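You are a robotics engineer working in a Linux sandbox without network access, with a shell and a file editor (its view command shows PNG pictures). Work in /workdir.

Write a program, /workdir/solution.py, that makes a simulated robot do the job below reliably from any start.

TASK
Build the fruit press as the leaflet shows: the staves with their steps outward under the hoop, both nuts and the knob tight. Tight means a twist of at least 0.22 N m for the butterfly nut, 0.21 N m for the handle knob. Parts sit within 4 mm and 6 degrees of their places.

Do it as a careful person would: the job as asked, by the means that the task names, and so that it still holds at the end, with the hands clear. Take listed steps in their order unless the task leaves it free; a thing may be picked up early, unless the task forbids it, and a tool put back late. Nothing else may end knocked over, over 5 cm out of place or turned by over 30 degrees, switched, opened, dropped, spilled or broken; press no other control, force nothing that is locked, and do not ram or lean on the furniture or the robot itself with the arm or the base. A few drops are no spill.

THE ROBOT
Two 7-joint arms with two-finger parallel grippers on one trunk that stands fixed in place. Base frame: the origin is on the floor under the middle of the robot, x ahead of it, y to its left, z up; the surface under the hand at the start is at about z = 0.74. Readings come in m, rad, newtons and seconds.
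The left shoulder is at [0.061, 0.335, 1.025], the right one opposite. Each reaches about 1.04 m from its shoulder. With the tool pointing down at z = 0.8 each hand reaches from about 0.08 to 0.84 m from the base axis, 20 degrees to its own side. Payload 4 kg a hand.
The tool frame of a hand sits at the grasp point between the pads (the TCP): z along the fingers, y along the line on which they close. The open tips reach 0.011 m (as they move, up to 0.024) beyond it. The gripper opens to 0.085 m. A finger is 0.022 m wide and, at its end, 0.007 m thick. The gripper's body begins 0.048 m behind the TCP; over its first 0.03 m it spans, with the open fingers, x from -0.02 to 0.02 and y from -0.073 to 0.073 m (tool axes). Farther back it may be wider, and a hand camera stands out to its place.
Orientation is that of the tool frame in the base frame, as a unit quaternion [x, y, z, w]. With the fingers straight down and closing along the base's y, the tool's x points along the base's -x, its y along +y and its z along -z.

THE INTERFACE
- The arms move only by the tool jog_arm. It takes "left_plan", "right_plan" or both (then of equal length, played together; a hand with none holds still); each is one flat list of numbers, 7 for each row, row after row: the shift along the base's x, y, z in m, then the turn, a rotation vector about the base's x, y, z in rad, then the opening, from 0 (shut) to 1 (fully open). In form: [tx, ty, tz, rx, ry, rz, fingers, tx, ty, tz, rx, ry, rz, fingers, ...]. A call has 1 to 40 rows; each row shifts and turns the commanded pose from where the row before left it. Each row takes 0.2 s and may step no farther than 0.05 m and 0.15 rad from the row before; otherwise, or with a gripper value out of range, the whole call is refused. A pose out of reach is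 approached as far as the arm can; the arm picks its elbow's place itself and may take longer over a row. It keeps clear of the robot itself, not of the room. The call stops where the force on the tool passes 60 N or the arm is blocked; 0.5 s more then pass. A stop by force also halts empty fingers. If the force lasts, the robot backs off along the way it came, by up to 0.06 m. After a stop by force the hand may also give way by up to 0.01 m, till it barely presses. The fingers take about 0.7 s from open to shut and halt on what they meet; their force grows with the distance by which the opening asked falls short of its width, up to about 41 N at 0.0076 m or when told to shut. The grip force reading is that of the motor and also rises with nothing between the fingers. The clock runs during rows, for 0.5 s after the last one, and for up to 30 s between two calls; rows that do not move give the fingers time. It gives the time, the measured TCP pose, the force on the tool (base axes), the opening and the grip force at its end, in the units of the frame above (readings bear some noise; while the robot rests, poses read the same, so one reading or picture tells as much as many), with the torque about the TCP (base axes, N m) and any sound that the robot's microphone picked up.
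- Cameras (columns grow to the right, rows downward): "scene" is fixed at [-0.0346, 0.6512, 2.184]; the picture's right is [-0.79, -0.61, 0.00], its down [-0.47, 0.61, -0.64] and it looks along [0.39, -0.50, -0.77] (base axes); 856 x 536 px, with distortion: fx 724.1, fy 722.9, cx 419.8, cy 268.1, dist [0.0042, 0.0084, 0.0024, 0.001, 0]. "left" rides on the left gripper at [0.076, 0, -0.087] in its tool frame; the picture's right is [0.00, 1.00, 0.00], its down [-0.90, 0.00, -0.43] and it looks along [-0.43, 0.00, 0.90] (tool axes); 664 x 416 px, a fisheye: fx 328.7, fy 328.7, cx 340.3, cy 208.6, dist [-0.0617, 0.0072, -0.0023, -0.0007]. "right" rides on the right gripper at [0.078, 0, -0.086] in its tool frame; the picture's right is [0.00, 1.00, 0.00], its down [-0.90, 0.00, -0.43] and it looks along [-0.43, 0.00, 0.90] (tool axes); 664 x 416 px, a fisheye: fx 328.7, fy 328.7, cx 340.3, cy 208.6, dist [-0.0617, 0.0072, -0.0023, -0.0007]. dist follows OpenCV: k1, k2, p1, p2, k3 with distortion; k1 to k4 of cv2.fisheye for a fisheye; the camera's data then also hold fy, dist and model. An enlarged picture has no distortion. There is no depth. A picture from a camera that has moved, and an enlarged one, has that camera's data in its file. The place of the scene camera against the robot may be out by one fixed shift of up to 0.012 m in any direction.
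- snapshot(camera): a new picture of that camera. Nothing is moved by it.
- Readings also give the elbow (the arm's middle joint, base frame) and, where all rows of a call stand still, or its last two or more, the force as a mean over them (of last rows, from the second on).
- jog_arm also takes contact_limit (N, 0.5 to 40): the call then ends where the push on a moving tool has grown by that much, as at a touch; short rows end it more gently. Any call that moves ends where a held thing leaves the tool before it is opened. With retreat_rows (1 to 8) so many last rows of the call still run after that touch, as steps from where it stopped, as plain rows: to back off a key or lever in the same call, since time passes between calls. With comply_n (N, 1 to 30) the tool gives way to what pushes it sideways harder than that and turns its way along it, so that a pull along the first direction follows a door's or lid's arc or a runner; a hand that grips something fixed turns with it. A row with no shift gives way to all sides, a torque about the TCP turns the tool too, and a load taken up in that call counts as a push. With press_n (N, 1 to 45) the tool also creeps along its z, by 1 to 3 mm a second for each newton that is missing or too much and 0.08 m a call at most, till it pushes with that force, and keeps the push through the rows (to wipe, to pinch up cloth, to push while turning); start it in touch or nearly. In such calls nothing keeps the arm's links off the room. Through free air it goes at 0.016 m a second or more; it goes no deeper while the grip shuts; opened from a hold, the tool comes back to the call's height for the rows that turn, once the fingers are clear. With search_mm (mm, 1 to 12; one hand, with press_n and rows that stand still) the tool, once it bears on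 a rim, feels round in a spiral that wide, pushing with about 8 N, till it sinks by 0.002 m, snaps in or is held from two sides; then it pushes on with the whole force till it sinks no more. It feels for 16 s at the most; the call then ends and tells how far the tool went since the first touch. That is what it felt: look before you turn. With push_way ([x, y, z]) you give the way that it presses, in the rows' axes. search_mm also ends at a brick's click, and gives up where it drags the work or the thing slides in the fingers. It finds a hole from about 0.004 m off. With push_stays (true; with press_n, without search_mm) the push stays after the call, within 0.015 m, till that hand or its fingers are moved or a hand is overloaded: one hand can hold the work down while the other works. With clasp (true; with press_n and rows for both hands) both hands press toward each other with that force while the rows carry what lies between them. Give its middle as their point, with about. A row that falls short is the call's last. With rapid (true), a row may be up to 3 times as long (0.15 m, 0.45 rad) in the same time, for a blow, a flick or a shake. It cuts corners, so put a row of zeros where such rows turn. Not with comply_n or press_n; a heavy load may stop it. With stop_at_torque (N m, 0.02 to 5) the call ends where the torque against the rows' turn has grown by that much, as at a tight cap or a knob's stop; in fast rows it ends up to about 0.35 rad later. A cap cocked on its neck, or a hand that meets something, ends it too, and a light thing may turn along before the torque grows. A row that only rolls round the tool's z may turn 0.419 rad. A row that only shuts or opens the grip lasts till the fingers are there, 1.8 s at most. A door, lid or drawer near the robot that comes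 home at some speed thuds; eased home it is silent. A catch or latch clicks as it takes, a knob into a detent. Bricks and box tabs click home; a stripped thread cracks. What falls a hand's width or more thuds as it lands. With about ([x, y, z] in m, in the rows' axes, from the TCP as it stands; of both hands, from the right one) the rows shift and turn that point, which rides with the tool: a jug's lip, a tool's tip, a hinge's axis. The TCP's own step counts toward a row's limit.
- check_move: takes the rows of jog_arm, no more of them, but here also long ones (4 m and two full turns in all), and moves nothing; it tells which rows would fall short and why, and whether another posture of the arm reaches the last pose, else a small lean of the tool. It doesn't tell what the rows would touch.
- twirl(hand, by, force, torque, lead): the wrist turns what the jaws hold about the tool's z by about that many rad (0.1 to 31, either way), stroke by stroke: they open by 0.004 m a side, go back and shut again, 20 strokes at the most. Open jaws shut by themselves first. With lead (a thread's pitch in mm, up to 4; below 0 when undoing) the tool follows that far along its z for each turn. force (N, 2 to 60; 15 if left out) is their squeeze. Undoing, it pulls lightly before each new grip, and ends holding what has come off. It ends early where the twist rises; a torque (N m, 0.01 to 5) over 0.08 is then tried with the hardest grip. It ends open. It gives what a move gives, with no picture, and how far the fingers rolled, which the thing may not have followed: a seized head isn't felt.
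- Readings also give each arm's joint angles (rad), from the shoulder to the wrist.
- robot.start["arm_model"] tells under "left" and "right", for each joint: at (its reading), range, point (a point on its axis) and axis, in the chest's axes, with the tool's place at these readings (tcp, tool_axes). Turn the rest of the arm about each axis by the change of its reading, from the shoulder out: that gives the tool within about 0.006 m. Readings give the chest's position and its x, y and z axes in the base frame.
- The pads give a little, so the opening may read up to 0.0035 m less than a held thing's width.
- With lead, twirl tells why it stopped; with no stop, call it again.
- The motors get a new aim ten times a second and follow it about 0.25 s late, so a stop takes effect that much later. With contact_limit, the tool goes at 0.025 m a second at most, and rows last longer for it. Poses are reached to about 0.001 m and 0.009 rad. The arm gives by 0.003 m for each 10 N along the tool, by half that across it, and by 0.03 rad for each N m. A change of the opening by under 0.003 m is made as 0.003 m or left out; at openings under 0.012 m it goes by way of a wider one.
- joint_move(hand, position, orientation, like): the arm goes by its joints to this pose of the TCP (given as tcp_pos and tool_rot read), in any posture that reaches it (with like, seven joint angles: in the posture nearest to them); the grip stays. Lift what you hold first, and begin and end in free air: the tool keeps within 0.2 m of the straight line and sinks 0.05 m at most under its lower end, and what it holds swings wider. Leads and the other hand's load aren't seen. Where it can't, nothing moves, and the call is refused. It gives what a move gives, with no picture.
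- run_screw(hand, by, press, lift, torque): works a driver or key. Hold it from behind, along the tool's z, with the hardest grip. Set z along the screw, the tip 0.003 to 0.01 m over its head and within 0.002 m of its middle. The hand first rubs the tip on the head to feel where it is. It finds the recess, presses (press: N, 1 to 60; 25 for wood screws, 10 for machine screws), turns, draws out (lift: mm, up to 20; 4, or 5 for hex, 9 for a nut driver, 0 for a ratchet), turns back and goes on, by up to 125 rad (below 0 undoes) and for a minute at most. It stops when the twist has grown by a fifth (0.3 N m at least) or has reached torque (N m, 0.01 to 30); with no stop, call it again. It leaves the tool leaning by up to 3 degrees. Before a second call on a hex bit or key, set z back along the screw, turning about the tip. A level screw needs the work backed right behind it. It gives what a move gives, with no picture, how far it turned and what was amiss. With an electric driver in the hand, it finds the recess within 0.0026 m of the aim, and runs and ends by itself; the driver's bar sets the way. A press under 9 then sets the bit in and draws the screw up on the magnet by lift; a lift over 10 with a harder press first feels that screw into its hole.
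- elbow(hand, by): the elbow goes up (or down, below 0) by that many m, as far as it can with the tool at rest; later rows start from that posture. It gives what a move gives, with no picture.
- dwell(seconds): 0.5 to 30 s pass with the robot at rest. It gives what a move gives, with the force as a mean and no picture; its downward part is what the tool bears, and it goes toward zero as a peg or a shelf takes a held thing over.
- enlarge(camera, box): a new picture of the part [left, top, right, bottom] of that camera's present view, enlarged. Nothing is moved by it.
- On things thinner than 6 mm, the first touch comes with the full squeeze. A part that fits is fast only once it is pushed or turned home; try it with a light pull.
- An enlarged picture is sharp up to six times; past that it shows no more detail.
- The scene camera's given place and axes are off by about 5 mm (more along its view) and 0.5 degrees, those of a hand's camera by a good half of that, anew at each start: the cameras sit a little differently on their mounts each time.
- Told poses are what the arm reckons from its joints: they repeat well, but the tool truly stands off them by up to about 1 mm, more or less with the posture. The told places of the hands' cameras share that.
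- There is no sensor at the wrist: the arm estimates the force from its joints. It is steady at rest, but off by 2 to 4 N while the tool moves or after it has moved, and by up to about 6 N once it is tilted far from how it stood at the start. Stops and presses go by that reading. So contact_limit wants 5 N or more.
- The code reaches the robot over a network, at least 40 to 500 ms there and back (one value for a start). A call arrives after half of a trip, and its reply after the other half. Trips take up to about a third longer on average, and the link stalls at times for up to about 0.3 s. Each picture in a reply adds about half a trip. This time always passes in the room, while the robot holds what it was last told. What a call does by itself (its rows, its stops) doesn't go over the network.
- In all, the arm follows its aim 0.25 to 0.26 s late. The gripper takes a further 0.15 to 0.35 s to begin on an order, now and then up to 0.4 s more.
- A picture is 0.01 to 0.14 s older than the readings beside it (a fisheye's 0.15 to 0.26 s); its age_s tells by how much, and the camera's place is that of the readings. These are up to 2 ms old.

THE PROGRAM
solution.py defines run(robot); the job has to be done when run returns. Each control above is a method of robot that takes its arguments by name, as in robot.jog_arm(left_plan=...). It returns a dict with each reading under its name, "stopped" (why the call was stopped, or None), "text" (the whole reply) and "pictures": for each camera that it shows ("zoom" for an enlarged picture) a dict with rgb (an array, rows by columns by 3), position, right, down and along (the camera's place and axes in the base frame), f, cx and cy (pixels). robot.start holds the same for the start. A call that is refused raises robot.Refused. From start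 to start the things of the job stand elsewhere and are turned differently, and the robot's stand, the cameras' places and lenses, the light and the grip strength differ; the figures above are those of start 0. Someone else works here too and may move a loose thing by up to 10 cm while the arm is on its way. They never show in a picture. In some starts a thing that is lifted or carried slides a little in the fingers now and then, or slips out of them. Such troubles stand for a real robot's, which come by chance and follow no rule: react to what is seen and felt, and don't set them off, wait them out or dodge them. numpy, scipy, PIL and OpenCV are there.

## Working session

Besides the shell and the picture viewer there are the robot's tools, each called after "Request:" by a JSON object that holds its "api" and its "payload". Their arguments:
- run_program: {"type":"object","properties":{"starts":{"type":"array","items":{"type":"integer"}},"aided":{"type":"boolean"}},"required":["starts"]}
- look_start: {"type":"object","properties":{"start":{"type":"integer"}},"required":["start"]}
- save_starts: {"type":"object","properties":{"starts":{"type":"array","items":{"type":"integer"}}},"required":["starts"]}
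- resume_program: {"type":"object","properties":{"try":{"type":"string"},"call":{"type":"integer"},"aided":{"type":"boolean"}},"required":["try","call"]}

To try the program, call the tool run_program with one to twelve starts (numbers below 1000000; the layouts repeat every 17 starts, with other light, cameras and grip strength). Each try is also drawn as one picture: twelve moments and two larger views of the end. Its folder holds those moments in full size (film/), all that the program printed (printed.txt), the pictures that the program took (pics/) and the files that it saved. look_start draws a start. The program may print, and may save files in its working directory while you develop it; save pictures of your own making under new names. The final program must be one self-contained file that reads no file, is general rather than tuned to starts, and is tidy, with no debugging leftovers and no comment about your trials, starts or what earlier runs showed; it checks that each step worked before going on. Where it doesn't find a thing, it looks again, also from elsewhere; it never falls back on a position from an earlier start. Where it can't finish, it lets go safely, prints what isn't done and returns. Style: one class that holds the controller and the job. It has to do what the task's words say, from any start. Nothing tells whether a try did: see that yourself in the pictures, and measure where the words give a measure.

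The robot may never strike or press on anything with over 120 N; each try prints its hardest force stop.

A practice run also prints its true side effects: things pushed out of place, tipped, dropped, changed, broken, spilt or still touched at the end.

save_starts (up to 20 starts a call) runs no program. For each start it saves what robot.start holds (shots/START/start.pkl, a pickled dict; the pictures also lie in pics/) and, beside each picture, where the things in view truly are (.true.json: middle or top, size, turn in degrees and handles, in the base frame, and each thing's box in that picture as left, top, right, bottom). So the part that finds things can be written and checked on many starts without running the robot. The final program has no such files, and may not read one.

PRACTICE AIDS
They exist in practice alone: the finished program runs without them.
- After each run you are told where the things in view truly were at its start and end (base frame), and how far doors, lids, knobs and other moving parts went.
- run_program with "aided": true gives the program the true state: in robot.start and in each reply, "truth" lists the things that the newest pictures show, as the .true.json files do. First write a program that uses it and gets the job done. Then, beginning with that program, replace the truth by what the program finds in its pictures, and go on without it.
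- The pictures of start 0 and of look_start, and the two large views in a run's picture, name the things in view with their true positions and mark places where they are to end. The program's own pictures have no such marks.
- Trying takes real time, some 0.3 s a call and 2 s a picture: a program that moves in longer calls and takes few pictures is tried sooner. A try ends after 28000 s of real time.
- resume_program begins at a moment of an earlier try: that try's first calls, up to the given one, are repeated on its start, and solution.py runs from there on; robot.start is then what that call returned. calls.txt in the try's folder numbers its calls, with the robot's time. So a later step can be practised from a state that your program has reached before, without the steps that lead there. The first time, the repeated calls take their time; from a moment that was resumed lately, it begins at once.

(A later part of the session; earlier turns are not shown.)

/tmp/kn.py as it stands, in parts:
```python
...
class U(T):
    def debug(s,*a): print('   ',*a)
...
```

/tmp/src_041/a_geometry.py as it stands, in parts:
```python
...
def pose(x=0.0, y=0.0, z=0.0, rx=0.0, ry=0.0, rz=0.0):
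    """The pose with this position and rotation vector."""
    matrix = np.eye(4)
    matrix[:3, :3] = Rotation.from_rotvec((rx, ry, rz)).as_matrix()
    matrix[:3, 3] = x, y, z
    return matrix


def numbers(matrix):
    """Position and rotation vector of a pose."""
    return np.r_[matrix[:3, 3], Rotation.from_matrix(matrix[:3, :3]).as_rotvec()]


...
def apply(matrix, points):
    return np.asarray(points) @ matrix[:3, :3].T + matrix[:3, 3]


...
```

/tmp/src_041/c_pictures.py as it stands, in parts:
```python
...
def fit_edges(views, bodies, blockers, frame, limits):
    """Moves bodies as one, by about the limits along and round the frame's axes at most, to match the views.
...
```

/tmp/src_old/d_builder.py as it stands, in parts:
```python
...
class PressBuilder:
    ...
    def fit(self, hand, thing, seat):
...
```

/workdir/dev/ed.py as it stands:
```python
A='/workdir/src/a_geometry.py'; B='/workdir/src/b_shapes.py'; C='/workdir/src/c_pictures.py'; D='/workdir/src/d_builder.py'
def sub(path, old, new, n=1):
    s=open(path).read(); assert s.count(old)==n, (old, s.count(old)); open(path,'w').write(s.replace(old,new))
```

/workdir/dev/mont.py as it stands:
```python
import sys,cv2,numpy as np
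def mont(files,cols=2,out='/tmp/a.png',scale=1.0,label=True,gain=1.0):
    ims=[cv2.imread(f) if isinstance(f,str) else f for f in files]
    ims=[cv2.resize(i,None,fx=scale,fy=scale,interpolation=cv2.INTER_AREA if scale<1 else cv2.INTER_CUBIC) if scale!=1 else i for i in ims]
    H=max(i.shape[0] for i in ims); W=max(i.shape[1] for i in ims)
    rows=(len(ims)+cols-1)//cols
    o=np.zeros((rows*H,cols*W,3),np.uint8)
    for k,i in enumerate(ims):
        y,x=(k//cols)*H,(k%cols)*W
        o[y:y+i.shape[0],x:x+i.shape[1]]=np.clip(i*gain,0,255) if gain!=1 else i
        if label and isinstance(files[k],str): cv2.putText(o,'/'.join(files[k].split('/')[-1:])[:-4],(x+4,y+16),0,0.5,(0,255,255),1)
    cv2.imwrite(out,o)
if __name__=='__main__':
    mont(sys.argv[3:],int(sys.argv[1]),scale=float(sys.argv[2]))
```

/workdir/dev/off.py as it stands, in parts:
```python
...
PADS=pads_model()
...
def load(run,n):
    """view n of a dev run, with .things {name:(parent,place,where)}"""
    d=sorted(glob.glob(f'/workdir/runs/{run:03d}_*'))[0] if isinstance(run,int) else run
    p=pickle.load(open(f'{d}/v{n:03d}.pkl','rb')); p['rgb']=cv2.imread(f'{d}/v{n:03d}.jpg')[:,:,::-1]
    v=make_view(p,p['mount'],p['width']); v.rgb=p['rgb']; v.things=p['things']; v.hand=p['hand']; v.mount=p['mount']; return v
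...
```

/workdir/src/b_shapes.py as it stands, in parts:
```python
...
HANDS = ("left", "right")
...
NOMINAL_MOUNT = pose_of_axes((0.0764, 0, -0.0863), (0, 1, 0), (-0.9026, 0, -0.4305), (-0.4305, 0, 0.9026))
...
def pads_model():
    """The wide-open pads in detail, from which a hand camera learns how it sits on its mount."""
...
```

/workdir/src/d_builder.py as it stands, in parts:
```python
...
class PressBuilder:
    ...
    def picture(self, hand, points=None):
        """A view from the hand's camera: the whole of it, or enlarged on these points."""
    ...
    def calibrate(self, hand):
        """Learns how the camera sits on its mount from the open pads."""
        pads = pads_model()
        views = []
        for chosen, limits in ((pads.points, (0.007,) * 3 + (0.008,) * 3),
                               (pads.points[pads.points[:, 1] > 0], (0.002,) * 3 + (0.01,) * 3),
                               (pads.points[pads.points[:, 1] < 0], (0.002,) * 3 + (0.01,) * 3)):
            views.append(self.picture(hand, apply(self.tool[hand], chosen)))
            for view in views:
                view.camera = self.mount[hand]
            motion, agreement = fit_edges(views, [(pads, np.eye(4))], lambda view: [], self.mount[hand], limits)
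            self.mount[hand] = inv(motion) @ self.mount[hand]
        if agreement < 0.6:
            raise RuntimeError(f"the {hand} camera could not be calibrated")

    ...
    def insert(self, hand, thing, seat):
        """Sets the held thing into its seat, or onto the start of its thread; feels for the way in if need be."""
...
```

View /tmp/a.png

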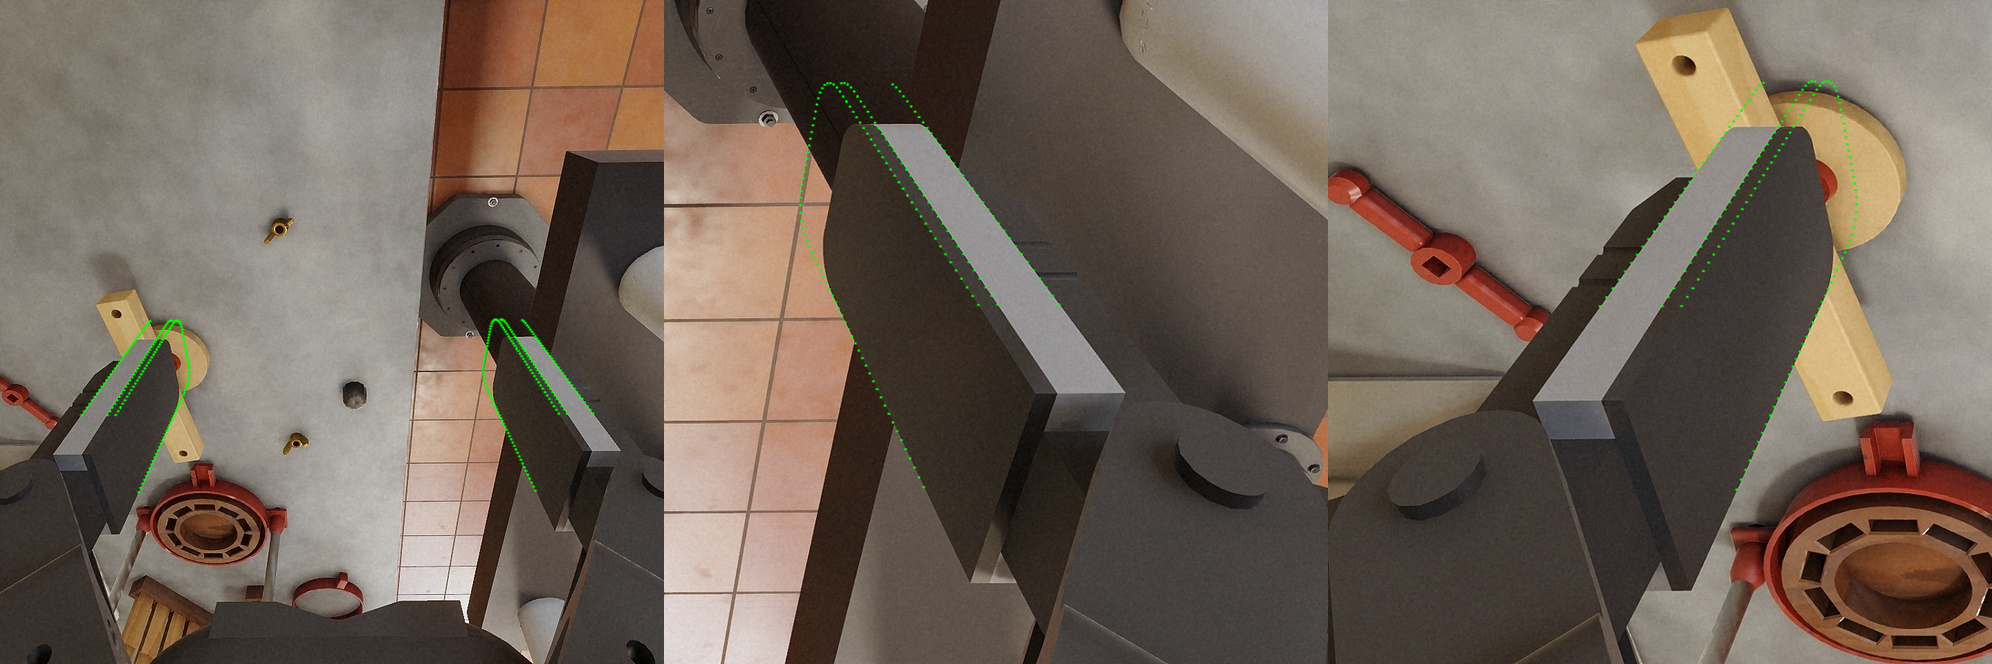

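```bash
cd /workdir/dev; cat > m.py <<'E'
from off import *
import os
from multiprocessing import Pool
def cal(views, base=NOMINAL_MOUNT):
    fits=[]
    for depth in np.linspace(-0.012,0.012,5):
        mount=base@pose(z=depth)
        for count,shift in ((1,.007),(3,.002),(3,.002)):
            for v in views: v.camera=mount
            m,sc=fit_edges(views[:count],[(PADS,np.eye(4))],lambda v:[],mount,(shift,)*3+(.01,)*3); mount=inv(m)@mount
        fits.append((sc,mount))
    return fits
def one(d):
    out=[]
    try: vs=[load(d,n) for n in range(1,7)]; later=[load(d,n) for n in (7,10)]
    except Exception as e: return None
    if [v.hand for v in vs]!=['left']*3+['right']*3: return None
    for h in HANDS:
        t=time.time()
        fits=cal([v for v in vs if v.hand==h]); sc,m=max(fits,key=lambda f:f[0])
        old=[v.mount for v in later if v.hand==h][0]
        out.append(f"{os.path.basename(d)} {h[0]} {np.round([f[0] for f in fits],2)} z {numbers(inv(NOMINAL_MOUNT)@m)[2]*1000:5.1f} diff {np.round(numbers(inv(old)@m)*1000,1)} {time.time()-t:.1f}s")
    return '\n'.join(out)
if __name__=='__main__':
    ds=sorted(glob.glob('/workdir/runs/04[03]_*'))+sorted(glob.glob('/workdir/runs/036_*'))
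    with Pool(4) as p:
        for r in p.map(one,ds):
            if r: print(r)
E
nproc; python3 m.py
```

```text
2
040_start52 l [0.38 0.98 0.98 0.98 0.98] z   2.8 diff [-0.1  0.  -0.   0.1  0.3 -0.7] 2.2s
040_start52 r [0.44 0.51 0.98 0.98 0.98] z   5.2 diff [-0.   0.  -0.   0.5 -0.  -0.1] 2.1s
040_start56 l [0.66 0.7  0.99 0.99 0.99] z   3.6 diff [-0.1 -0.   0.  -0.3  0.5 -0.4] 2.0s
040_start56 r [0.57 0.99 0.99 0.99 0.49] z   0.3 diff [ 0.   0.1 -0.   0.7 -0.3 -0.1] 2.2s
040_start63 l [0.75 0.97 0.97 0.66 0.56] z  -3.6 diff [-0.  -0.  -0.  -0.2  0.4  0.2] 2.1s
040_start63 r [0.96 0.96 0.96 0.62 0.52] z  -4.8 diff [ 0.   0.1 -0.   0.8 -0.1 -0. ] 2.0s
040_start64 l [0.97 0.97 0.97 0.53 0.56] z  -6.5 diff [-0.1  0.1 -0.1  0.9  0.4 -0.8] 2.3s
040_start64 r [0.52 1.   1.   1.   0.53] z   1.2 diff [-0.   0.  -0.   0.4  0.2 -0.2] 2.3s
040_start65 l [0.7  0.83 0.99 0.99 0.99] z   4.9 diff [ 0.  -0.   0.  -0.1  0.   0.2] 2.3s
040_start65 r [0.52 0.98 0.98 0.98 0.5 ] z   1.3 diff [-0.  -0.   0.  -0.1  0.3 -0.1] 2.0s
040_start66 l [0.69 0.98 0.98 0.98 0.55] z  -1.1 diff [-0.1 -0.   0.  -0.5  0.5 -0.3] 1.9s
040_start66 r [0.72 0.97 0.97 0.97 0.56] z   1.1 diff [ 0.   0.  -0.   0.4 -0.2  0.1] 1.9s
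040_start67 l [0.97 0.97 0.98 0.64 0.64] z  -4.7 diff [-0.1 -0.   0.  -0.2  0.4 -0.3] 2.5s
040_start67 r [0.53 0.98 0.98 0.98 0.7 ] z   2.5 diff [-0.   0.  -0.   0.3  0.2 -0.1] 2.2s
040_start68 l [0.58 0.54 1.   1.   1.  ] z   3.7 diff [-0.1  0.  -0.   0.1  0.6 -0.8] 1.9s
040_start68 r [0.62 0.98 0.98 0.98 0.52] z   1.9 diff [ 0.1  0.  -0.   0.3 -0.4  0.2] 2.0s
040_start69 l [0.55 0.98 0.98 0.98 0.98] z   1.5 diff [-0.1  0.1 -0.1  0.9  0.4 -1.9] 2.2s
040_start69 r [0.65 0.98 0.98 0.98 0.59] z  -1.0 diff [-0.1 -0.  -0.  -0.1  0.7 -0.4] 1.9s
040_start70 l [0.6  0.57 0.99 0.99 0.99] z   5.2 diff [-0.1 -0.1  0.  -0.6  0.6 -0.4] 2.2s
040_start70 r [0.66 0.97 0.97 0.97 0.64] z   0.4 diff [-0.   0.1 -0.   0.5  0.2  0. ] 2.2s
040_start71 l [0.6  0.98 0.98 0.99 0.54] z  -0.0 diff [-0.1  0.  -0.   0.1  0.1 -0.8] 2.0s
040_start71 r [0.6  0.98 0.98 0.98 0.5 ] z  -1.6 diff [ 0.   0.1 -0.1  1.  -0.2  0.4] 2.2s
040_start72 l [0.77 0.97 0.98 0.98 0.42] z  -1.2 diff [-0.  -0.   0.  -0.1  0.2 -0.1] 1.9s
040_start72 r [0.98 0.98 0.98 0.6  0.44] z  -7.2 diff [ 0.1  0.2 -0.1  1.3 -0.8  0.2] 2.1s
043_start134 l [0.67 1.   1.   1.   0.52] z  -0.9 diff [-0.1  0.  -0.   0.1  0.4 -0.3] 2.1s
043_start134 r [0.75 0.99 0.99 0.99 0.5 ] z  -3.5 diff [-0.   0.  -0.   0.2  0.2  0. ] 2.2s
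043_start135 l [0.6  0.7  0.98 0.98 0.98] z   4.1 diff [-0.   0.  -0.   0.3  0.1 -0.4] 2.0s
043_start135 r [0.97 0.97 0.97 0.45 0.38] z  -4.2 diff [-0.   0.1 -0.   0.5  0.3  0. ] 2.3s
043_start85 l [0.56 0.99 1.   0.99 0.56] z   1.3 diff [-0.1 -0.  -0.  -0.2  0.7 -0.6] 2.3s
043_start85 r [0.62 0.98 0.98 0.98 0.5 ] z  -1.8 diff [ 0.   0.1 -0.   0.7 -0.3  0.2] 2.0s
043_start86 l [0.53 0.54 0.99 0.99 0.99] z   3.4 diff [-0.1 -0.   0.  -0.5  0.8 -0.7] 2.1s
043_start86 r [0.59 0.97 0.97 0.97 0.55] z   2.3 diff [-0.   0.  -0.   0.2  0.3 -0.2] 1.9s
043_start87 l [0.63 0.99 0.98 0.98 0.55] z  -3.2 diff [-0.   0.1 -0.   0.5  0.1 -0.1] 1.7s
043_start87 r [0.62 0.98 0.98 0.98 0.49] z  -3.1 diff [-0.   0.  -0.   0.1  0.1 -0. ] 1.7s
043_start88 l [0.52 0.98 0.98 0.98 0.53] z  -1.4 diff [-0.1  0.  -0.  -0.   0.4 -0.6] 2.2s
043_start88 r [0.98 0.98 0.98 0.68 0.64] z  -3.9 diff [-0.   0.1 -0.1  1.1 -0.  -0.2] 2.3s
043_start89 l [0.7  0.97 0.97 0.97 0.58] z  -2.5 diff [-0.  -0.  -0.  -0.1  0.2 -0.4] 2.1s
043_start89 r [0.46 0.68 0.76 0.98 0.98] z   9.1 diff [ 0.2 -3.7  7.6 -0.5  0.1  4. ] 2.0s
043_start90 l [0.98 0.98 0.98 0.98 0.48] z  -3.0 diff [-0.1  0.  -0.   0.2  0.2 -0.6] 2.1s
043_start90 r [0.52 0.63 0.98 0.98 0.98] z   3.6 diff [ 0.  -0.  -0.  -0.  -0.2 -0.1] 2.0s
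043_start91 l [0.63 1.   0.99 0.99 0.57] z   0.7 diff [-0.1 -0.   0.  -0.1  0.4 -0.1] 1.9s
043_start91 r [0.63 0.98 0.98 0.98 0.44] z  -2.2 diff [-0.  -0.   0.  -0.4  0.1 -0.3] 2.1s
043_start92 l [0.62 0.97 0.97 0.96 0.51] z  -0.1 diff [-0.   0.  -0.1 -0.3  0.4 -0.1] 2.1s
043_start92 r [0.54 0.96 0.96 0.94 0.48] z  -2.4 diff [-0.  -0.  -0.  -0.   0.3 -0.1] 2.0s
043_start93 l [0.59 0.98 0.98 0.98 0.5 ] z  -2.4 diff [-0.1 -0.  -0.  -0.6  0.2 -0.6] 2.1s
043_start93 r [0.48 0.99 0.98 0.98 0.98] z   3.1 diff [-0.   0.1 -0.   0.6  0.1 -0.2] 2.2s
043_start94 l [0.54 0.66 0.99 0.99 0.99] z   3.4 diff [-0.1 -0.   0.  -0.1  0.7 -0. ] 2.3s
043_start94 r [0.98 0.98 0.98 0.68 0.55] z  -8.2 diff [ 0.   0.1 -0.1  1.2 -0.1 -0.1] 2.1s
036_start51 l [0.54 0.98 0.98 0.98 0.47] z  -1.6 diff [-0.1  0.  -0.   0.3  0.4 -0.7] 2.1s
036_start51 r [0.53 0.52 0.98 0.98 0.98] z   4.7 diff [-0.1 -0.   0.  -0.2  0.4 -0.2] 2.3s
036_start53 l [0.57 1.   1.   1.   0.55] z  -3.0 diff [-0.1  0.  -0.   0.1  0.4 -0.3] 2.1s
036_start53 r [0.68 0.98 0.98 0.98 0.56] z  -3.1 diff [-0.   0.1 -0.   0.5  0.2  0.2] 2.0s
036_start54 l [0.62 0.98 0.98 0.98 0.41] z  -1.8 diff [-0.1 -0.   0.  -0.2  0.6 -0.3] 2.0s
036_start54 r [0.67 1.   0.99 0.99 0.57] z   1.1 diff [ 0.   0.1 -0.   0.7 -0.1  0. ] 2.3s
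036_start55 l [0.66 0.99 0.99 0.99 0.52] z   1.8 diff [-0.   0.1 -0.   0.7 -0.  -0.1] 2.0s
036_start55 r [0.67 0.77 0.99 0.98 0.99] z   4.5 diff [ 0.   0.  -0.   0.3 -0.2 -0. ] 1.8s
036_start56 l [0.64 0.62 1.   1.   1.  ] z   3.5 diff [-0.1 -0.   0.  -0.2  0.5 -0.3] 1.5s
036_start56 r [0.57 0.98 0.98 0.98 0.49] z   0.3 diff [ 0.   0.1 -0.   0.7 -0.3 -0.1] 1.6s
036_start57 l [0.64 0.97 0.98 0.98 0.52] z  -1.2 diff [-0.1 -0.  -0.  -0.3  0.7 -1.1] 2.4s
036_start57 r [0.5  0.62 0.98 0.98 0.98] z   4.2 diff [-0.1 -0.  -0.  -0.1  0.4 -0.3] 2.0s
036_start58 l [0.6  0.98 0.98 0.98 0.51] z  -1.7 diff [-0.1  0.1 -0.1  0.5  0.3 -1. ] 2.3s
036_start58 r [0.59 0.98 0.98 0.98 0.5 ] z  -2.0 diff [-0.   0.1 -0.   0.7  0.3 -0. ] 1.6s
036_start59 l [0.52 0.98 0.98 0.98 0.56] z  -2.3 diff [-0.1  0.1 -0.   0.3  0.5 -1. ] 1.5s
036_start59 r [0.52 0.56 0.97 0.97 0.97] z   3.5 diff [-0.   0.  -0.   0.1  0.1 -0.2] 1.4s
036_start60 l [0.58 0.99 0.99 0.99 0.49] z  -1.3 diff [-0.   0.1 -0.   0.6  0.3 -0.2] 2.0s
036_start60 r [0.98 0.98 0.97 0.54 0.4 ] z  -5.1 diff [-0.   0.1 -0.1  1.   0.3  0.2] 2.0s
036_start61 l [0.65 0.99 0.99 0.99 0.54] z   1.6 diff [-0.   0.  -0.   0.2  0.4 -0.1] 2.0s
036_start61 r [0.54 0.95 0.95 0.94 0.41] z  -3.1 diff [ 0.   0.  -0.   0.4 -0.2  0.2] 1.9s
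036_start62 l [0.49 0.64 0.96 0.96 0.96] z   4.5 diff [-0.  -0.   0.  -0.2  0.2 -0.2] 1.5s
036_start62 r [0.53 0.99 0.98 0.98 0.48] z  -0.1 diff [-0.   0.1 -0.   0.7  0.1 -0.2] 1.6s
```

```bash
cd /workdir/dev; cat > /tmp/e.py <<'E'
import sys; sys.path.insert(0,'/workdir/dev')
from ed import *
sub(D, '''        """Learns how the camera sits on its mount from the open pads."""
        pads = pads_model()
        views = []
        for chosen, limits in ((pads.points, (0.007,) * 3 + (0.008,) * 3),
                               (pads.points[pads.points[:, 1] > 0], (0.002,) * 3 + (0.01,) * 3),
                               (pads.points[pads.points[:, 1] < 0], (0.002,) * 3 + (0.01,) * 3)):
            views.append(self.picture(hand, apply(self.tool[hand], chosen)))
            for view in views:
                view.camera = self.mount[hand]
            motion, agreement = fit_edges(views, [(pads, np.eye(4))], lambda view: [], self.mount[hand], limits)
            self.mount[hand] = inv(motion) @ self.mount[hand]
        if agreement < 0.6:
''','''        """Learns how the camera sits on its mount from the open pads; their long edges also fit at false depths."""
        pads = pads_model()
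        views = [self.picture(hand, apply(self.tool[hand], pads.points[side * pads.points[:, 1] >= 0]))
                 for side in (0, 1, -1)]
        fits = []
        for depth in np.linspace(-0.012, 0.012, 5):
            mount = NOMINAL_MOUNT @ pose(z=depth)
            for chosen, leeway in ((views[:1], 0.007), (views, 0.002), (views, 0.002)):
                for view in chosen:
                    view.camera = mount
                limits = (leeway,) * 3 + (0.01,) * 3
                motion, agreement = fit_edges(chosen, [(pads, np.eye(4))], lambda view: [], mount, limits)
                mount = inv(motion) @ mount
            fits.append((agreement, mount))
        agreement, self.mount[hand] = max(fits, key=lambda fit: fit[0])
        self.debug("CALIB", hand, round(agreement, 2), np.round(numbers(inv(NOMINAL_MOUNT) @ self.mount[hand]) * 1000, 1))
        if agreement < 0.6:
''')
E
python3 /tmp/e.py; cd ..; grep -n "SETBACK\|SURVEY" runs/043_start89/log.txt | cut -c1-200; sed -n 545,600p runs/043_start89/log.txt | grep -v "fit beam" | cut -c1-200
```

```text
15:SURVEY edge 0.326 {'leaflet': [0.818, 0.121, -0.005], 'basin': [0.613, 0.062, -0.026], 'beam': [0.622, -0.235, 1.748], 'rack 1': [0.702, 0.297, 2.241], 'rack 2': [0.563, 0.34, 1.574], 'hoop': [0.44
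463:    SETBACK the beam did not go in
476:SURVEY edge 0.326 {'leaflet': [0.818, 0.121, -0.005], 'basin': [0.505, 0.06, -0.15], 'rack 1': [0.702, 0.297, 2.247], 'rack 2': [0.563, 0.339, 1.582], 'handle': [0.828, -0.18, 2.19], 'nut 1': [0.4
504:SURVEY edge 0.326 {'leaflet': [0.818, 0.121, -0.005], 'basin': [0.504, 0.06, -0.155], 'beam': [0.567, -0.442, 0.525], 'rack 1': [0.702, 0.298, 2.246], 'rack 2': [0.562, 0.34, 1.578], 'handle': [0.
604:    SETBACK the right hand fell short
617:SURVEY edge 0.326 {'leaflet': [0.818, 0.121, -0.005], 'basin': [0.493, 0.07, -0.028], 'rack 1': [0.702, 0.298, 2.246], 'rack 2': [0.562, 0.34, 1.578], 'handle': [0.829, -0.18, 2.187], 'nut 1': [0.
631:    SETBACK the right hand fell short
643:SURVEY edge 0.326 {'leaflet': [0.818, 0.121, -0.005], 'basin': [0.493, 0.069, -0.03], 'rack 1': [0.702, 0.298, 2.246], 'rack 2': [0.562, 0.34, 1.578], 'handle': [0.829, -0.18, 2.187], 'nut 1': [0.
644:    SETBACK there is no room for the beam
657:SURVEY edge 0.326 {'leaflet': [0.818, 0.121, -0.005], 'basin': [0.493, 0.07, -0.029], 'rack 1': [0.702, 0.298, 2.246], 'rack 2': [0.562, 0.34, 1.578], 'handle': [0.829, -0.18, 2.187], 'nut 1': [0.
658:    SETBACK there is no room for the beam
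671:SURVEY edge 0.326 {'leaflet': [0.818, 0.121, -0.005], 'basin': [0.493, 0.07, -0.032], 'rack 1': [0.702, 0.298, 2.246], 'rack 2': [0.562, 0.34, 1.578], 'handle': [0.829, -0.18, 2.187], 'nut 1': [0.
672:    SETBACK there is no room for the beam
685:SURVEY edge 0.326 {'leaflet': [0.818, 0.121, -0.005], 'basin': [0.493, 0.07, -0.028], 'rack 1': [0.702, 0.298, 2.246], 'rack 2': [0.562, 0.34, 1.578], 'handle': [0.829, -0.18, 2.187], 'nut 1': [0.
686:    SETBACK there is no room for the beam
699:SURVEY edge 0.326 {'leaflet': [0.818, 0.121, -0.005], 'basin': [0.493, 0.07, -0.029], 'rack 1': [0.702, 0.298, 2.246], 'rack 2': [0.562, 0.34, 1.578], 'handle': [0.829, -0.18, 2.187], 'nut 1': [0.
700:    SETBACK there is no room for the beam
713:SURVEY edge 0.326 {'leaflet': [0.818, 0.121, -0.005], 'basin': [0.493, 0.07, -0.029], 'rack 1': [0.702, 0.298, 2.246], 'rack 2': [0.562, 0.34, 1.578], 'handle': [0.829, -0.18, 2.187], 'nut 1': [0.
714:    SETBACK there is no room for the beam
725:SURVEY edge 0.326 {'leaflet': [0.818, 0.121, -0.005], 'basin': [0.493, 0.069, -0.03], 'rack 1': [0.702, 0.298, 2.246], 'rack 2': [0.562, 0.34, 1.578], 'handle': [0.829, -0.18, 2.187], 'nut 1': [0.
726:    SETBACK there is no room for the beam
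737:    SETBACK the beam left the fingers
792:SURVEY edge 0.326 {'leaflet': [0.818, 0.121, -0.005], 'basin': [0.493, 0.07, -0.03], 'beam': None, 'rack 1': [0.702, 0.298, 2.243], 'rack 2': [0.563, 0.339, 1.578], 'handle': None, 'nut 1': [0.479
827:SURVEY edge 0.326 {'leaflet': [0.818, 0.121, -0.005], 'basin': [0.493, 0.069, -0.025], 'beam': [0.737, -0.135, 1.121], 'rack 1': [0.701, 0.298, 2.245], 'rack 2': [0.562, 0.34, 1.577], 'handle': [0
828:    SETBACK no way was found to move the beam
#357 t721 jog_a r n23  [0.5322, 0.058, 0.9396] F [10.6, -3.9, 13.9] w 0.0319 q 0.5 0.9 -0.3 0.8 0.1 1.5 -0.9 el 1.28 
    rest 37.2
    gap beam 37.2
#358 t723 jog_a r n2 {'contact_limit': 16} [0.5319, 0.057, 0.9397] F [12.2, -3.2, -5.2] w 0.0319 q 0.5 0.9 -0.3 0.8 0.1 1.5 -0.9 el 1.28 
    v108 fit basin+11 ag 0.56 n 720 d [-0.6  0.1  0.6  0.  -0.2  3.1]
    align [  7.8  -2.1  -4.6  -6.1 -90.7  -1.3]
#360 t725 jog_a r n2  [0.5296, 0.0586, 0.9405] F [12.0, -2.0, -4.7] w 0.0319 q 0.5 1.0 -0.3 0.7 0.1 1.7 -0.9 el 1.26 
    v109 fit basin+11 ag 0.45 n 773 d [ 2.6  4.9  0.3 -0.1 -0.   9.6]
    align [  1.7  -5.7  -3.5  -6.6 -92.2  -2.9]
#362 t727 jog_a r n2  [0.5302, 0.0637, 0.9432] F [5.9, -7.1, -4.4] w 0.0319 q 0.5 1.1 -0.3 0.4 0.0 1.8 -0.8 el 1.22 
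    v110 fit basin+11 ag 0.45 n 736 d [ 0.5  3.  -0.1 -0.   0.  15.2]
    align [ -0.7  -4.2  -0.4  -7.  -80.9   8. ]
#364 t730 jog_a r n2  [0.532, 0.0673, 0.9426] F [0.9, -5.8, 0.4] w 0.0324 q 0.6 1.3 -0.3 0.1 0.0 2.1 -0.8 el 1.16 
#365 t731 jog_a r n2  [0.532, 0.0673, 0.9426] F [-2.1, -5.8, 0.5] w 0.0324 q 0.6 1.3 -0.3 0.1 0.0 2.1 -0.8 el 1.16 
#366 t732 jog_a r n2  [0.5321, 0.0673, 0.9426] F [-5.8, -6.7, 2.2] w 0.0324 q 0.6 1.3 -0.3 0.1 0.0 2.1 -0.8 el 1.16 
#367 t738 jog_a r n28  [0.5319, 0.0675, 0.9388] F [-8.9, -3.8, 10.2] w 0.0324 q 0.6 1.3 -0.3 0.1 0.0 2.1 -0.8 el 1.15 
    rest 39.0
    gap beam 39.0
#368 t740 jog_a r n2 {'contact_limit': 16} [0.5319, 0.0674, 0.9388] F [-9.1, -3.9, 1.5] w 0.0324 q 0.6 1.3 -0.3 0.1 0.0 2.1 -0.8 el 1.16 
    v111 fit basin+11 ag 0.42 n 712 d [-0.6 -0.4 -0.1 -0.2  0.  -9.9]
```

```bash
cd /workdir; sed -n 583,645p runs/043_start89/log.txt | cut -c1-170;  sed -n 725,740p runs/043_start89/log.txt | cut -c1-170; python3 dev/mont.py 3 1.0 runs/043_start89/o10{7,8,9}.jpg runs/043_start89/o11{0,1}.jpg runs/043_start89/v125.jpg
```

```text
    align [ -0.7  -4.2  -0.4  -7.  -80.9   8. ]
#364 t730 jog_a r n2  [0.532, 0.0673, 0.9426] F [0.9, -5.8, 0.4] w 0.0324 q 0.6 1.3 -0.3 0.1 0.0 2.1 -0.8 el 1.16 
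#365 t731 jog_a r n2  [0.532, 0.0673, 0.9426] F [-2.1, -5.8, 0.5] w 0.0324 q 0.6 1.3 -0.3 0.1 0.0 2.1 -0.8 el 1.16 
#366 t732 jog_a r n2  [0.5321, 0.0673, 0.9426] F [-5.8, -6.7, 2.2] w 0.0324 q 0.6 1.3 -0.3 0.1 0.0 2.1 -0.8 el 1.16 
#367 t738 jog_a r n28  [0.5319, 0.0675, 0.9388] F [-8.9, -3.8, 10.2] w 0.0324 q 0.6 1.3 -0.3 0.1 0.0 2.1 -0.8 el 1.15 
    rest 39.0
    gap beam 39.0
#368 t740 jog_a r n2 {'contact_limit': 16} [0.5319, 0.0674, 0.9388] F [-9.1, -3.9, 1.5] w 0.0324 q 0.6 1.3 -0.3 0.1 0.0 2.1 -0.8 el 1.16 
    v111 fit basin+11 ag 0.42 n 712 d [-0.6 -0.4 -0.1 -0.2  0.  -9.9]
    v111 fit beam+0 ag 0.30 n 497 d [ 0.1 -0.1  0.2 -0.   0.5  1.3]
    v111 fit beam+0 ag 0.45 n 471 d [ 0.2 -0.1 -0.4  1.4 58.   4.5]
    v111 fit beam+0 ag 0.37 n 559 d [ 3.9  0.   4.3  1.9 -8.3  3.9]
    v111 fit beam+0 ag 0.67 n 447 d [-0.3 -0.1 -0.  -3.9 95.6 -4. ]
    v111 fit beam+0 ag 0.67 n 446 d [  0.1   0.2  -0.7  -2.4 117.6   0.7]
    v111 fit beam+0 ag 0.30 n 386 d [  2.9   0.    1.4   0.5 214.2   0.5]
    v111 fit beam+0 ag 0.42 n 230 d [ -0.2   0.   -4.7   0.6 339.    0.5]
    v111 fit beam+0 ag 0.23 n 175 d [ -2.    0.    2.3   0.1 447.5  -0.3]
    v111 fit beam+0 ag 0.35 n 196 d [  2.5   0.   -3.3  -0.2 525.1   0.9]
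    align [ -0.2   0.4  -4.3   6.8 -83.6  30.9]
#370 t742 jog_a r n2  [0.5319, 0.0674, 0.9388] F [-6.6, -2.5, 0.5] w 0.0324 q 0.6 1.3 -0.3 0.1 0.0 2.1 -0.8 el 1.16 
#371 t743 jog_a r n2  [0.5319, 0.0665, 0.9387] F [-6.5, -3.1, 0.9] w 0.0324 q 0.5 1.3 -0.3 0.1 0.0 2.1 -0.8 el 1.16 
    SETBACK the right hand fell short
#372 t744 jog_a l n1  [0.4493, 0.4696, 1.0807] F [1.7, 1.9, -0.4] w 0.0847 q -0.3 0.2 0.1 1.5 -0.0 1.4 -1.2 el 1.43 
#373 t745 jog_a r n1  [0.5319, 0.0665, 0.9387] F [-6.0, -2.7, 0.2] w 0.0324 q 0.5 1.3 -0.3 0.1 0.0 2.1 -0.8 el 1.16 
#374 t750 jog_a r n24  [0.6124, -0.1407, 1.0296] F [-0.3, -1.1, -2.5] w 0.0319 q 0.3 0.7 -0.0 0.9 0.0 1.5 -1.9 el 1.35 
#376 t754 jog_a r n11  [0.4208, -0.3, 1.06] F [-1.3, -2.8, -3.1] w 0.0319 q 0.1 0.1 -0.0 1.7 0.0 1.3 -1.7 el 1.44 
#378 t757 jog_a r n11  [0.5995, -0.4802, 1.05] F [-0.3, -1.9, -2.5] w 0.0319 q -0.2 0.6 0.1 1.0 -0.1 1.6 -1.3 el 1.37 
#380 t759 jog_a l n3  [0.4198, 0.4802, 1.0797] F [1.7, 2.3, 0.7] w 0.0847 q -0.3 0.2 0.1 1.5 -0.0 1.4 -1.1 el 1.44 
#381 t760 jog_a l n2  [0.42, 0.4799, 1.0796] F [1.7, 2.5, 1.2] w 0.0847 q -0.3 0.2 0.1 1.5 -0.0 1.4 -1.2 el 1.44 
#382 t763 jog_a r n9  [0.4199, -0.4795, 1.0798] F [-1.3, -0.4, -3.9] w 0.0319 q -0.3 0.2 0.1 1.5 -0.0 1.4 -1.2 el 1.44 
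#383 t764 jog_a r n2  [0.4203, -0.4807, 1.0799] F [-0.6, -2.0, -5.2] w 0.0319 q -0.3 0.2 0.1 1.5 -0.0 1.4 -1.1 el 1.44 
#384 t768 jog_a l n15  [0.6093, 0.0997, 1.0301] F [2.1, 1.6, 1.4] w 0.0847 q 0.4 0.7 -0.1 0.8 0.0 1.6 -2.0 el 1.34 
#386 t772 jog_a l n11  [0.4198, 0.2499, 1.0611] F [0.5, 0.3, 0.1] w 0.0847 q 0.2 0.1 -0.0 1.6 0.0 1.3 -1.8 el 1.44 
#388 t775 jog_a l n11  [0.5994, 0.4195, 1.0498] F [1.1, 2.0, -0.9] w 0.0847 q -0.1 0.6 0.0 1.0 -0.0 1.5 -1.4 el 1.38 
SURVEY edge 0.326 {'leaflet': [0.818, 0.121, -0.005], 'basin': [0.493, 0.07, -0.028], 'rack 1': [0.702, 0.298, 2.246], 'rack 2': [0.562, 0.34, 1.578], 'handle': [0.829, -
#390 t785 jog_a l n9  [0.4191, 0.48, 1.081] F [1.2, 2.4, -0.1] w 0.0847 q -0.3 0.2 0.1 1.5 -0.0 1.4 -1.1 el 1.44 
#391 t786 jog_a l n2  [0.4202, 0.4805, 1.0795] F [1.7, 1.0, -0.6] w 0.0847 q -0.3 0.2 0.1 1.5 -0.0 1.4 -1.1 el 1.44 
#392 t794 jog_a r n36  [0.5944, -0.4236, 0.8295] F [-2.6, 0.8, -3.5] w 0.0319 q -0.1 1.1 -0.3 0.9 0.4 1.6 0.4 el 1.22 
    v118 fit beam+0 ag 0.16 n 440 d [-0.1  0.  -0.1  0.4 -0.2  0.8]
    v118 fit beam+0 ag 0.23 n 480 d [  3.1   0.1   1.    0.5 -12.6   2.4]
    v118 fit beam+0 ag 0.28 n 566 d [ 3.9  0.   8.   0.2 -1.3  1.9]
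    v118 fit beam+0 ag 0.30 n 335 d [-3.4 -0.  -1.3 -0.1 77.1  0.6]
    v118 fit beam+0 ag 0.35 n 266 d [ -0.8   0.1   2.4   0.8 167.4   1.4]
    v118 fit beam+0 ag 0.34 n 251 d [  3.4   0.   -3.7   0.2 232.1   1.2]
    v118 fit beam+0 ag 0.24 n 177 d [ -0.3   0.    3.    0.6 384.7   1.1]
    v118 fit beam+0 ag 0.33 n 218 d [  0.9   0.    0.7   0.1 432.8   0.2]
    v118 fit beam+0 ag 0.41 n 397 d [ -1.   -0.   -1.4   0.  582.3  -0.1]
#394 t797 jog_a r n8 {'contact_limit': 12} [0.5976, -0.4227, 0.8186] F [-2.0, 1.2, -1.8] w 0.0319 q 0.0 1.4 0.1 0.3 0.3 2.1 0.6 el 1.1 
    SETBACK the right hand fell short
#395 t798 jog_a l n1  [0.4201, 0.4803, 1.0797] F [1.5, 1.0, 1.5] w 0.0847 q -0.3 0.2 0.1 1.5 -0.0 1.4 -1.1 el 1.44 
#396 t799 jog_a r n1  [0.5974, -0.4228, 0.8185] F [-2.1, 1.2, -1.8] w 0.0319 q 0.0 1.4 0.1 0.3 0.3 2.1 0.6 el 1.1 
#397 t808 jog_a r n40  [0.4681, -0.1341, 1.0794] F [-1.8, -1.3, -4.5] w 0.0319 q 0.7 0.4 0.4 1.2 -0.1 1.6 -1.6 el 1.41 
#398 t810 jog_a r n5  [0.4797, -0.1002, 1.08] F [-0.6, -1.3, -3.6] w 0.0319 q 0.7 0.4 0.4 1.2 -0.2 1.5 -1.9 el 1.41 
#400 t813 jog_a r n11  [0.6003, -0.3304, 1.0502] F [-1.3, -1.4, -2.0] w 0.0319 q 0.2 0.6 0.4 1.1 -0.2 1.5 -1.4 el 1.38 
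#402 t817 jog_a r n11  [0.4505, -0.4998, 1.0799] F [-0.9, -2.3, -3.1] w 0.0319 q -0.0 0.3 0.5 1.4 -0.1 1.4 -1.0 el 1.43 
#404 t819 jog_a l n3  [0.4202, 0.4801, 1.0797] F [2.4, 1.4, 0.9] w 0.0847 q -0.3 0.2 0.1 1.5 -0.0 1.4 -1.1 el 1.44 
#405 t820 jog_a l n2  [0.4201, 0.4801, 1.0797] F [2.5, 1.4, 0.9] w 0.0847 q -0.3 0.2 0.1 1.5 -0.0 1.4 -1.1 el 1.44 
#406 t824 jog_a l n15  [0.4798, 0.0498, 1.0799] F [1.2, 0.6, 1.5] w 0.0847 q 0.5 0.5 -0.2 1.1 0.1 1.6 -2.2 el 1.4 
#408 t827 jog_a l n11  [0.5996, 0.2699, 1.051] F [0.7, 0.9, 0.4] w 0.0847 q 0.0 0.6 -0.1 1.0 0.1 1.5 -1.7 el 1.38 
#410 t831 jog_a l n11  [0.4499, 0.4701, 1.0795] F [1.3, 1.4, 0.4] w 0.0847 q -0.4 0.2 -0.1 1.5 0.0 1.4 -1.2 el 1.43 
SURVEY edge 0.326 {'leaflet': [0.818, 0.121, -0.005], 'basin': [0.493, 0.069, -0.03], 'rack 1': [0.702, 0.298, 2.246], 'rack 2': [0.562, 0.34, 1.578], 'handle': [0.829, -
    SETBACK there is no room for the beam
#412 t833 jog_a l n1  [0.45, 0.47, 1.0794] F [1.3, 1.4, 0.3] w 0.0847 q -0.4 0.2 -0.1 1.5 0.0 1.4 -1.2 el 1.43 
SURVEY edge 0.326 {'leaflet': [0.818, 0.121, -0.005], 'basin': [0.493, 0.069, -0.03], 'rack 1': [0.702, 0.298, 2.246], 'rack 2': [0.562, 0.34, 1.578], 'handle': [0.829, -
    SETBACK there is no room for the beam
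#518 t1019 jog_a l n1  [0.449, 0.4698, 1.0803] F [1.8, 0.1, -0.1] w 0.0847 q -0.7 0.3 -0.6 1.4 0.2 1.4 -1.4 el 1.43 
#519 t1020 jog_a r n1  [0.4507, -0.4998, 1.0797] F [0.5, -1.5, -2.1] w 0.0319 q -0.1 0.3 0.4 1.4 -0.1 1.4 -1.1 el 1.43 
#520 t1021 jog_a l n3  [0.4204, 0.4803, 1.0803] F [1.3, 0.9, -1.1] w 0.0847 q -0.8 0.2 -0.5 1.5 0.1 1.4 -1.3 el 1.44 
#521 t1022 jog_a l n2  [0.4204, 0.4799, 1.08] F [-0.1, 1.4, 0.3] w 0.0847 q -0.8 0.2 -0.5 1.5 0.1 1.4 -1.3 el 1.44 
#522 t1026 jog_a l n15  [0.6094, 0.0996, 1.0299] F [0.6, 1.9, 0.8] w 0.0847 q 0.2 0.8 -0.6 0.8 0.4 1.6 -2.2 el 1.32 
#524 t1030 jog_a l n11  [0.4192, 0.2499, 1.0604] F [2.3, 1.3, 0.3] w 0.0847 q -0.3 0.2 -0.6 1.6 0.1 1.3 -1.9 el 1.44 
#526 t1033 jog_a l n11  [0.5995, 0.4199, 1.0504] F [0.7, 0.5, 0.2] w 0.0847 q -0.4 0.6 -0.5 1.0 0.3 1.6 -1.6 el 1.36 
#528 t1036 jog_a l n9  [0.4194, 0.4795, 1.0804] F [2.0, 1.2, -0.8] w 0.0847 q -0.8 0.2 -0.6 1.5 0.1 1.4 -1.3 el 1.44 
#529 t1038 jog_a l n2  [0.4204, 0.4807, 1.0802] F [1.1, 1.1, -0.8] w 0.0847 q -0.8 0.2 -0.6 1.5 0.1 1.4 -1.3 el 1.44 
#530 t1041 jog_a r n14  [0.6082, -0.1418, 1.0699] F [-0.9, -0.8, -0.1] w 0.0 q 0.4 0.7 0.2 0.8 -0.1 1.7 -1.8 el 1.35 STOP in row 12 (right hand): the held thing left the 
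    SETBACK the beam left the fingers
#531 t1042 jog_a l n1  [0.4202, 0.4806, 1.0804] F [0.6, 0.3, -0.4] w 0.0847 q -0.8 0.2 -0.6 1.5 0.1 1.4 -1.3 el 1.44 
#532 t1043 jog_a r n1  [0.6082, -0.1418, 1.07] F [-0.7, -0.4, -0.1] w 0.0 q 0.4 0.7 0.2 0.8 -0.2 1.7 -1.8 el 1.35 
#533 t1046 jog_a r n13  [0.4195, -0.4807, 1.0798] F [-0.2, -1.2, 0.2] w 0.0 q -0.1 0.2 0.4 1.5 -0.1 1.4 -1.1 el 1.44 
```

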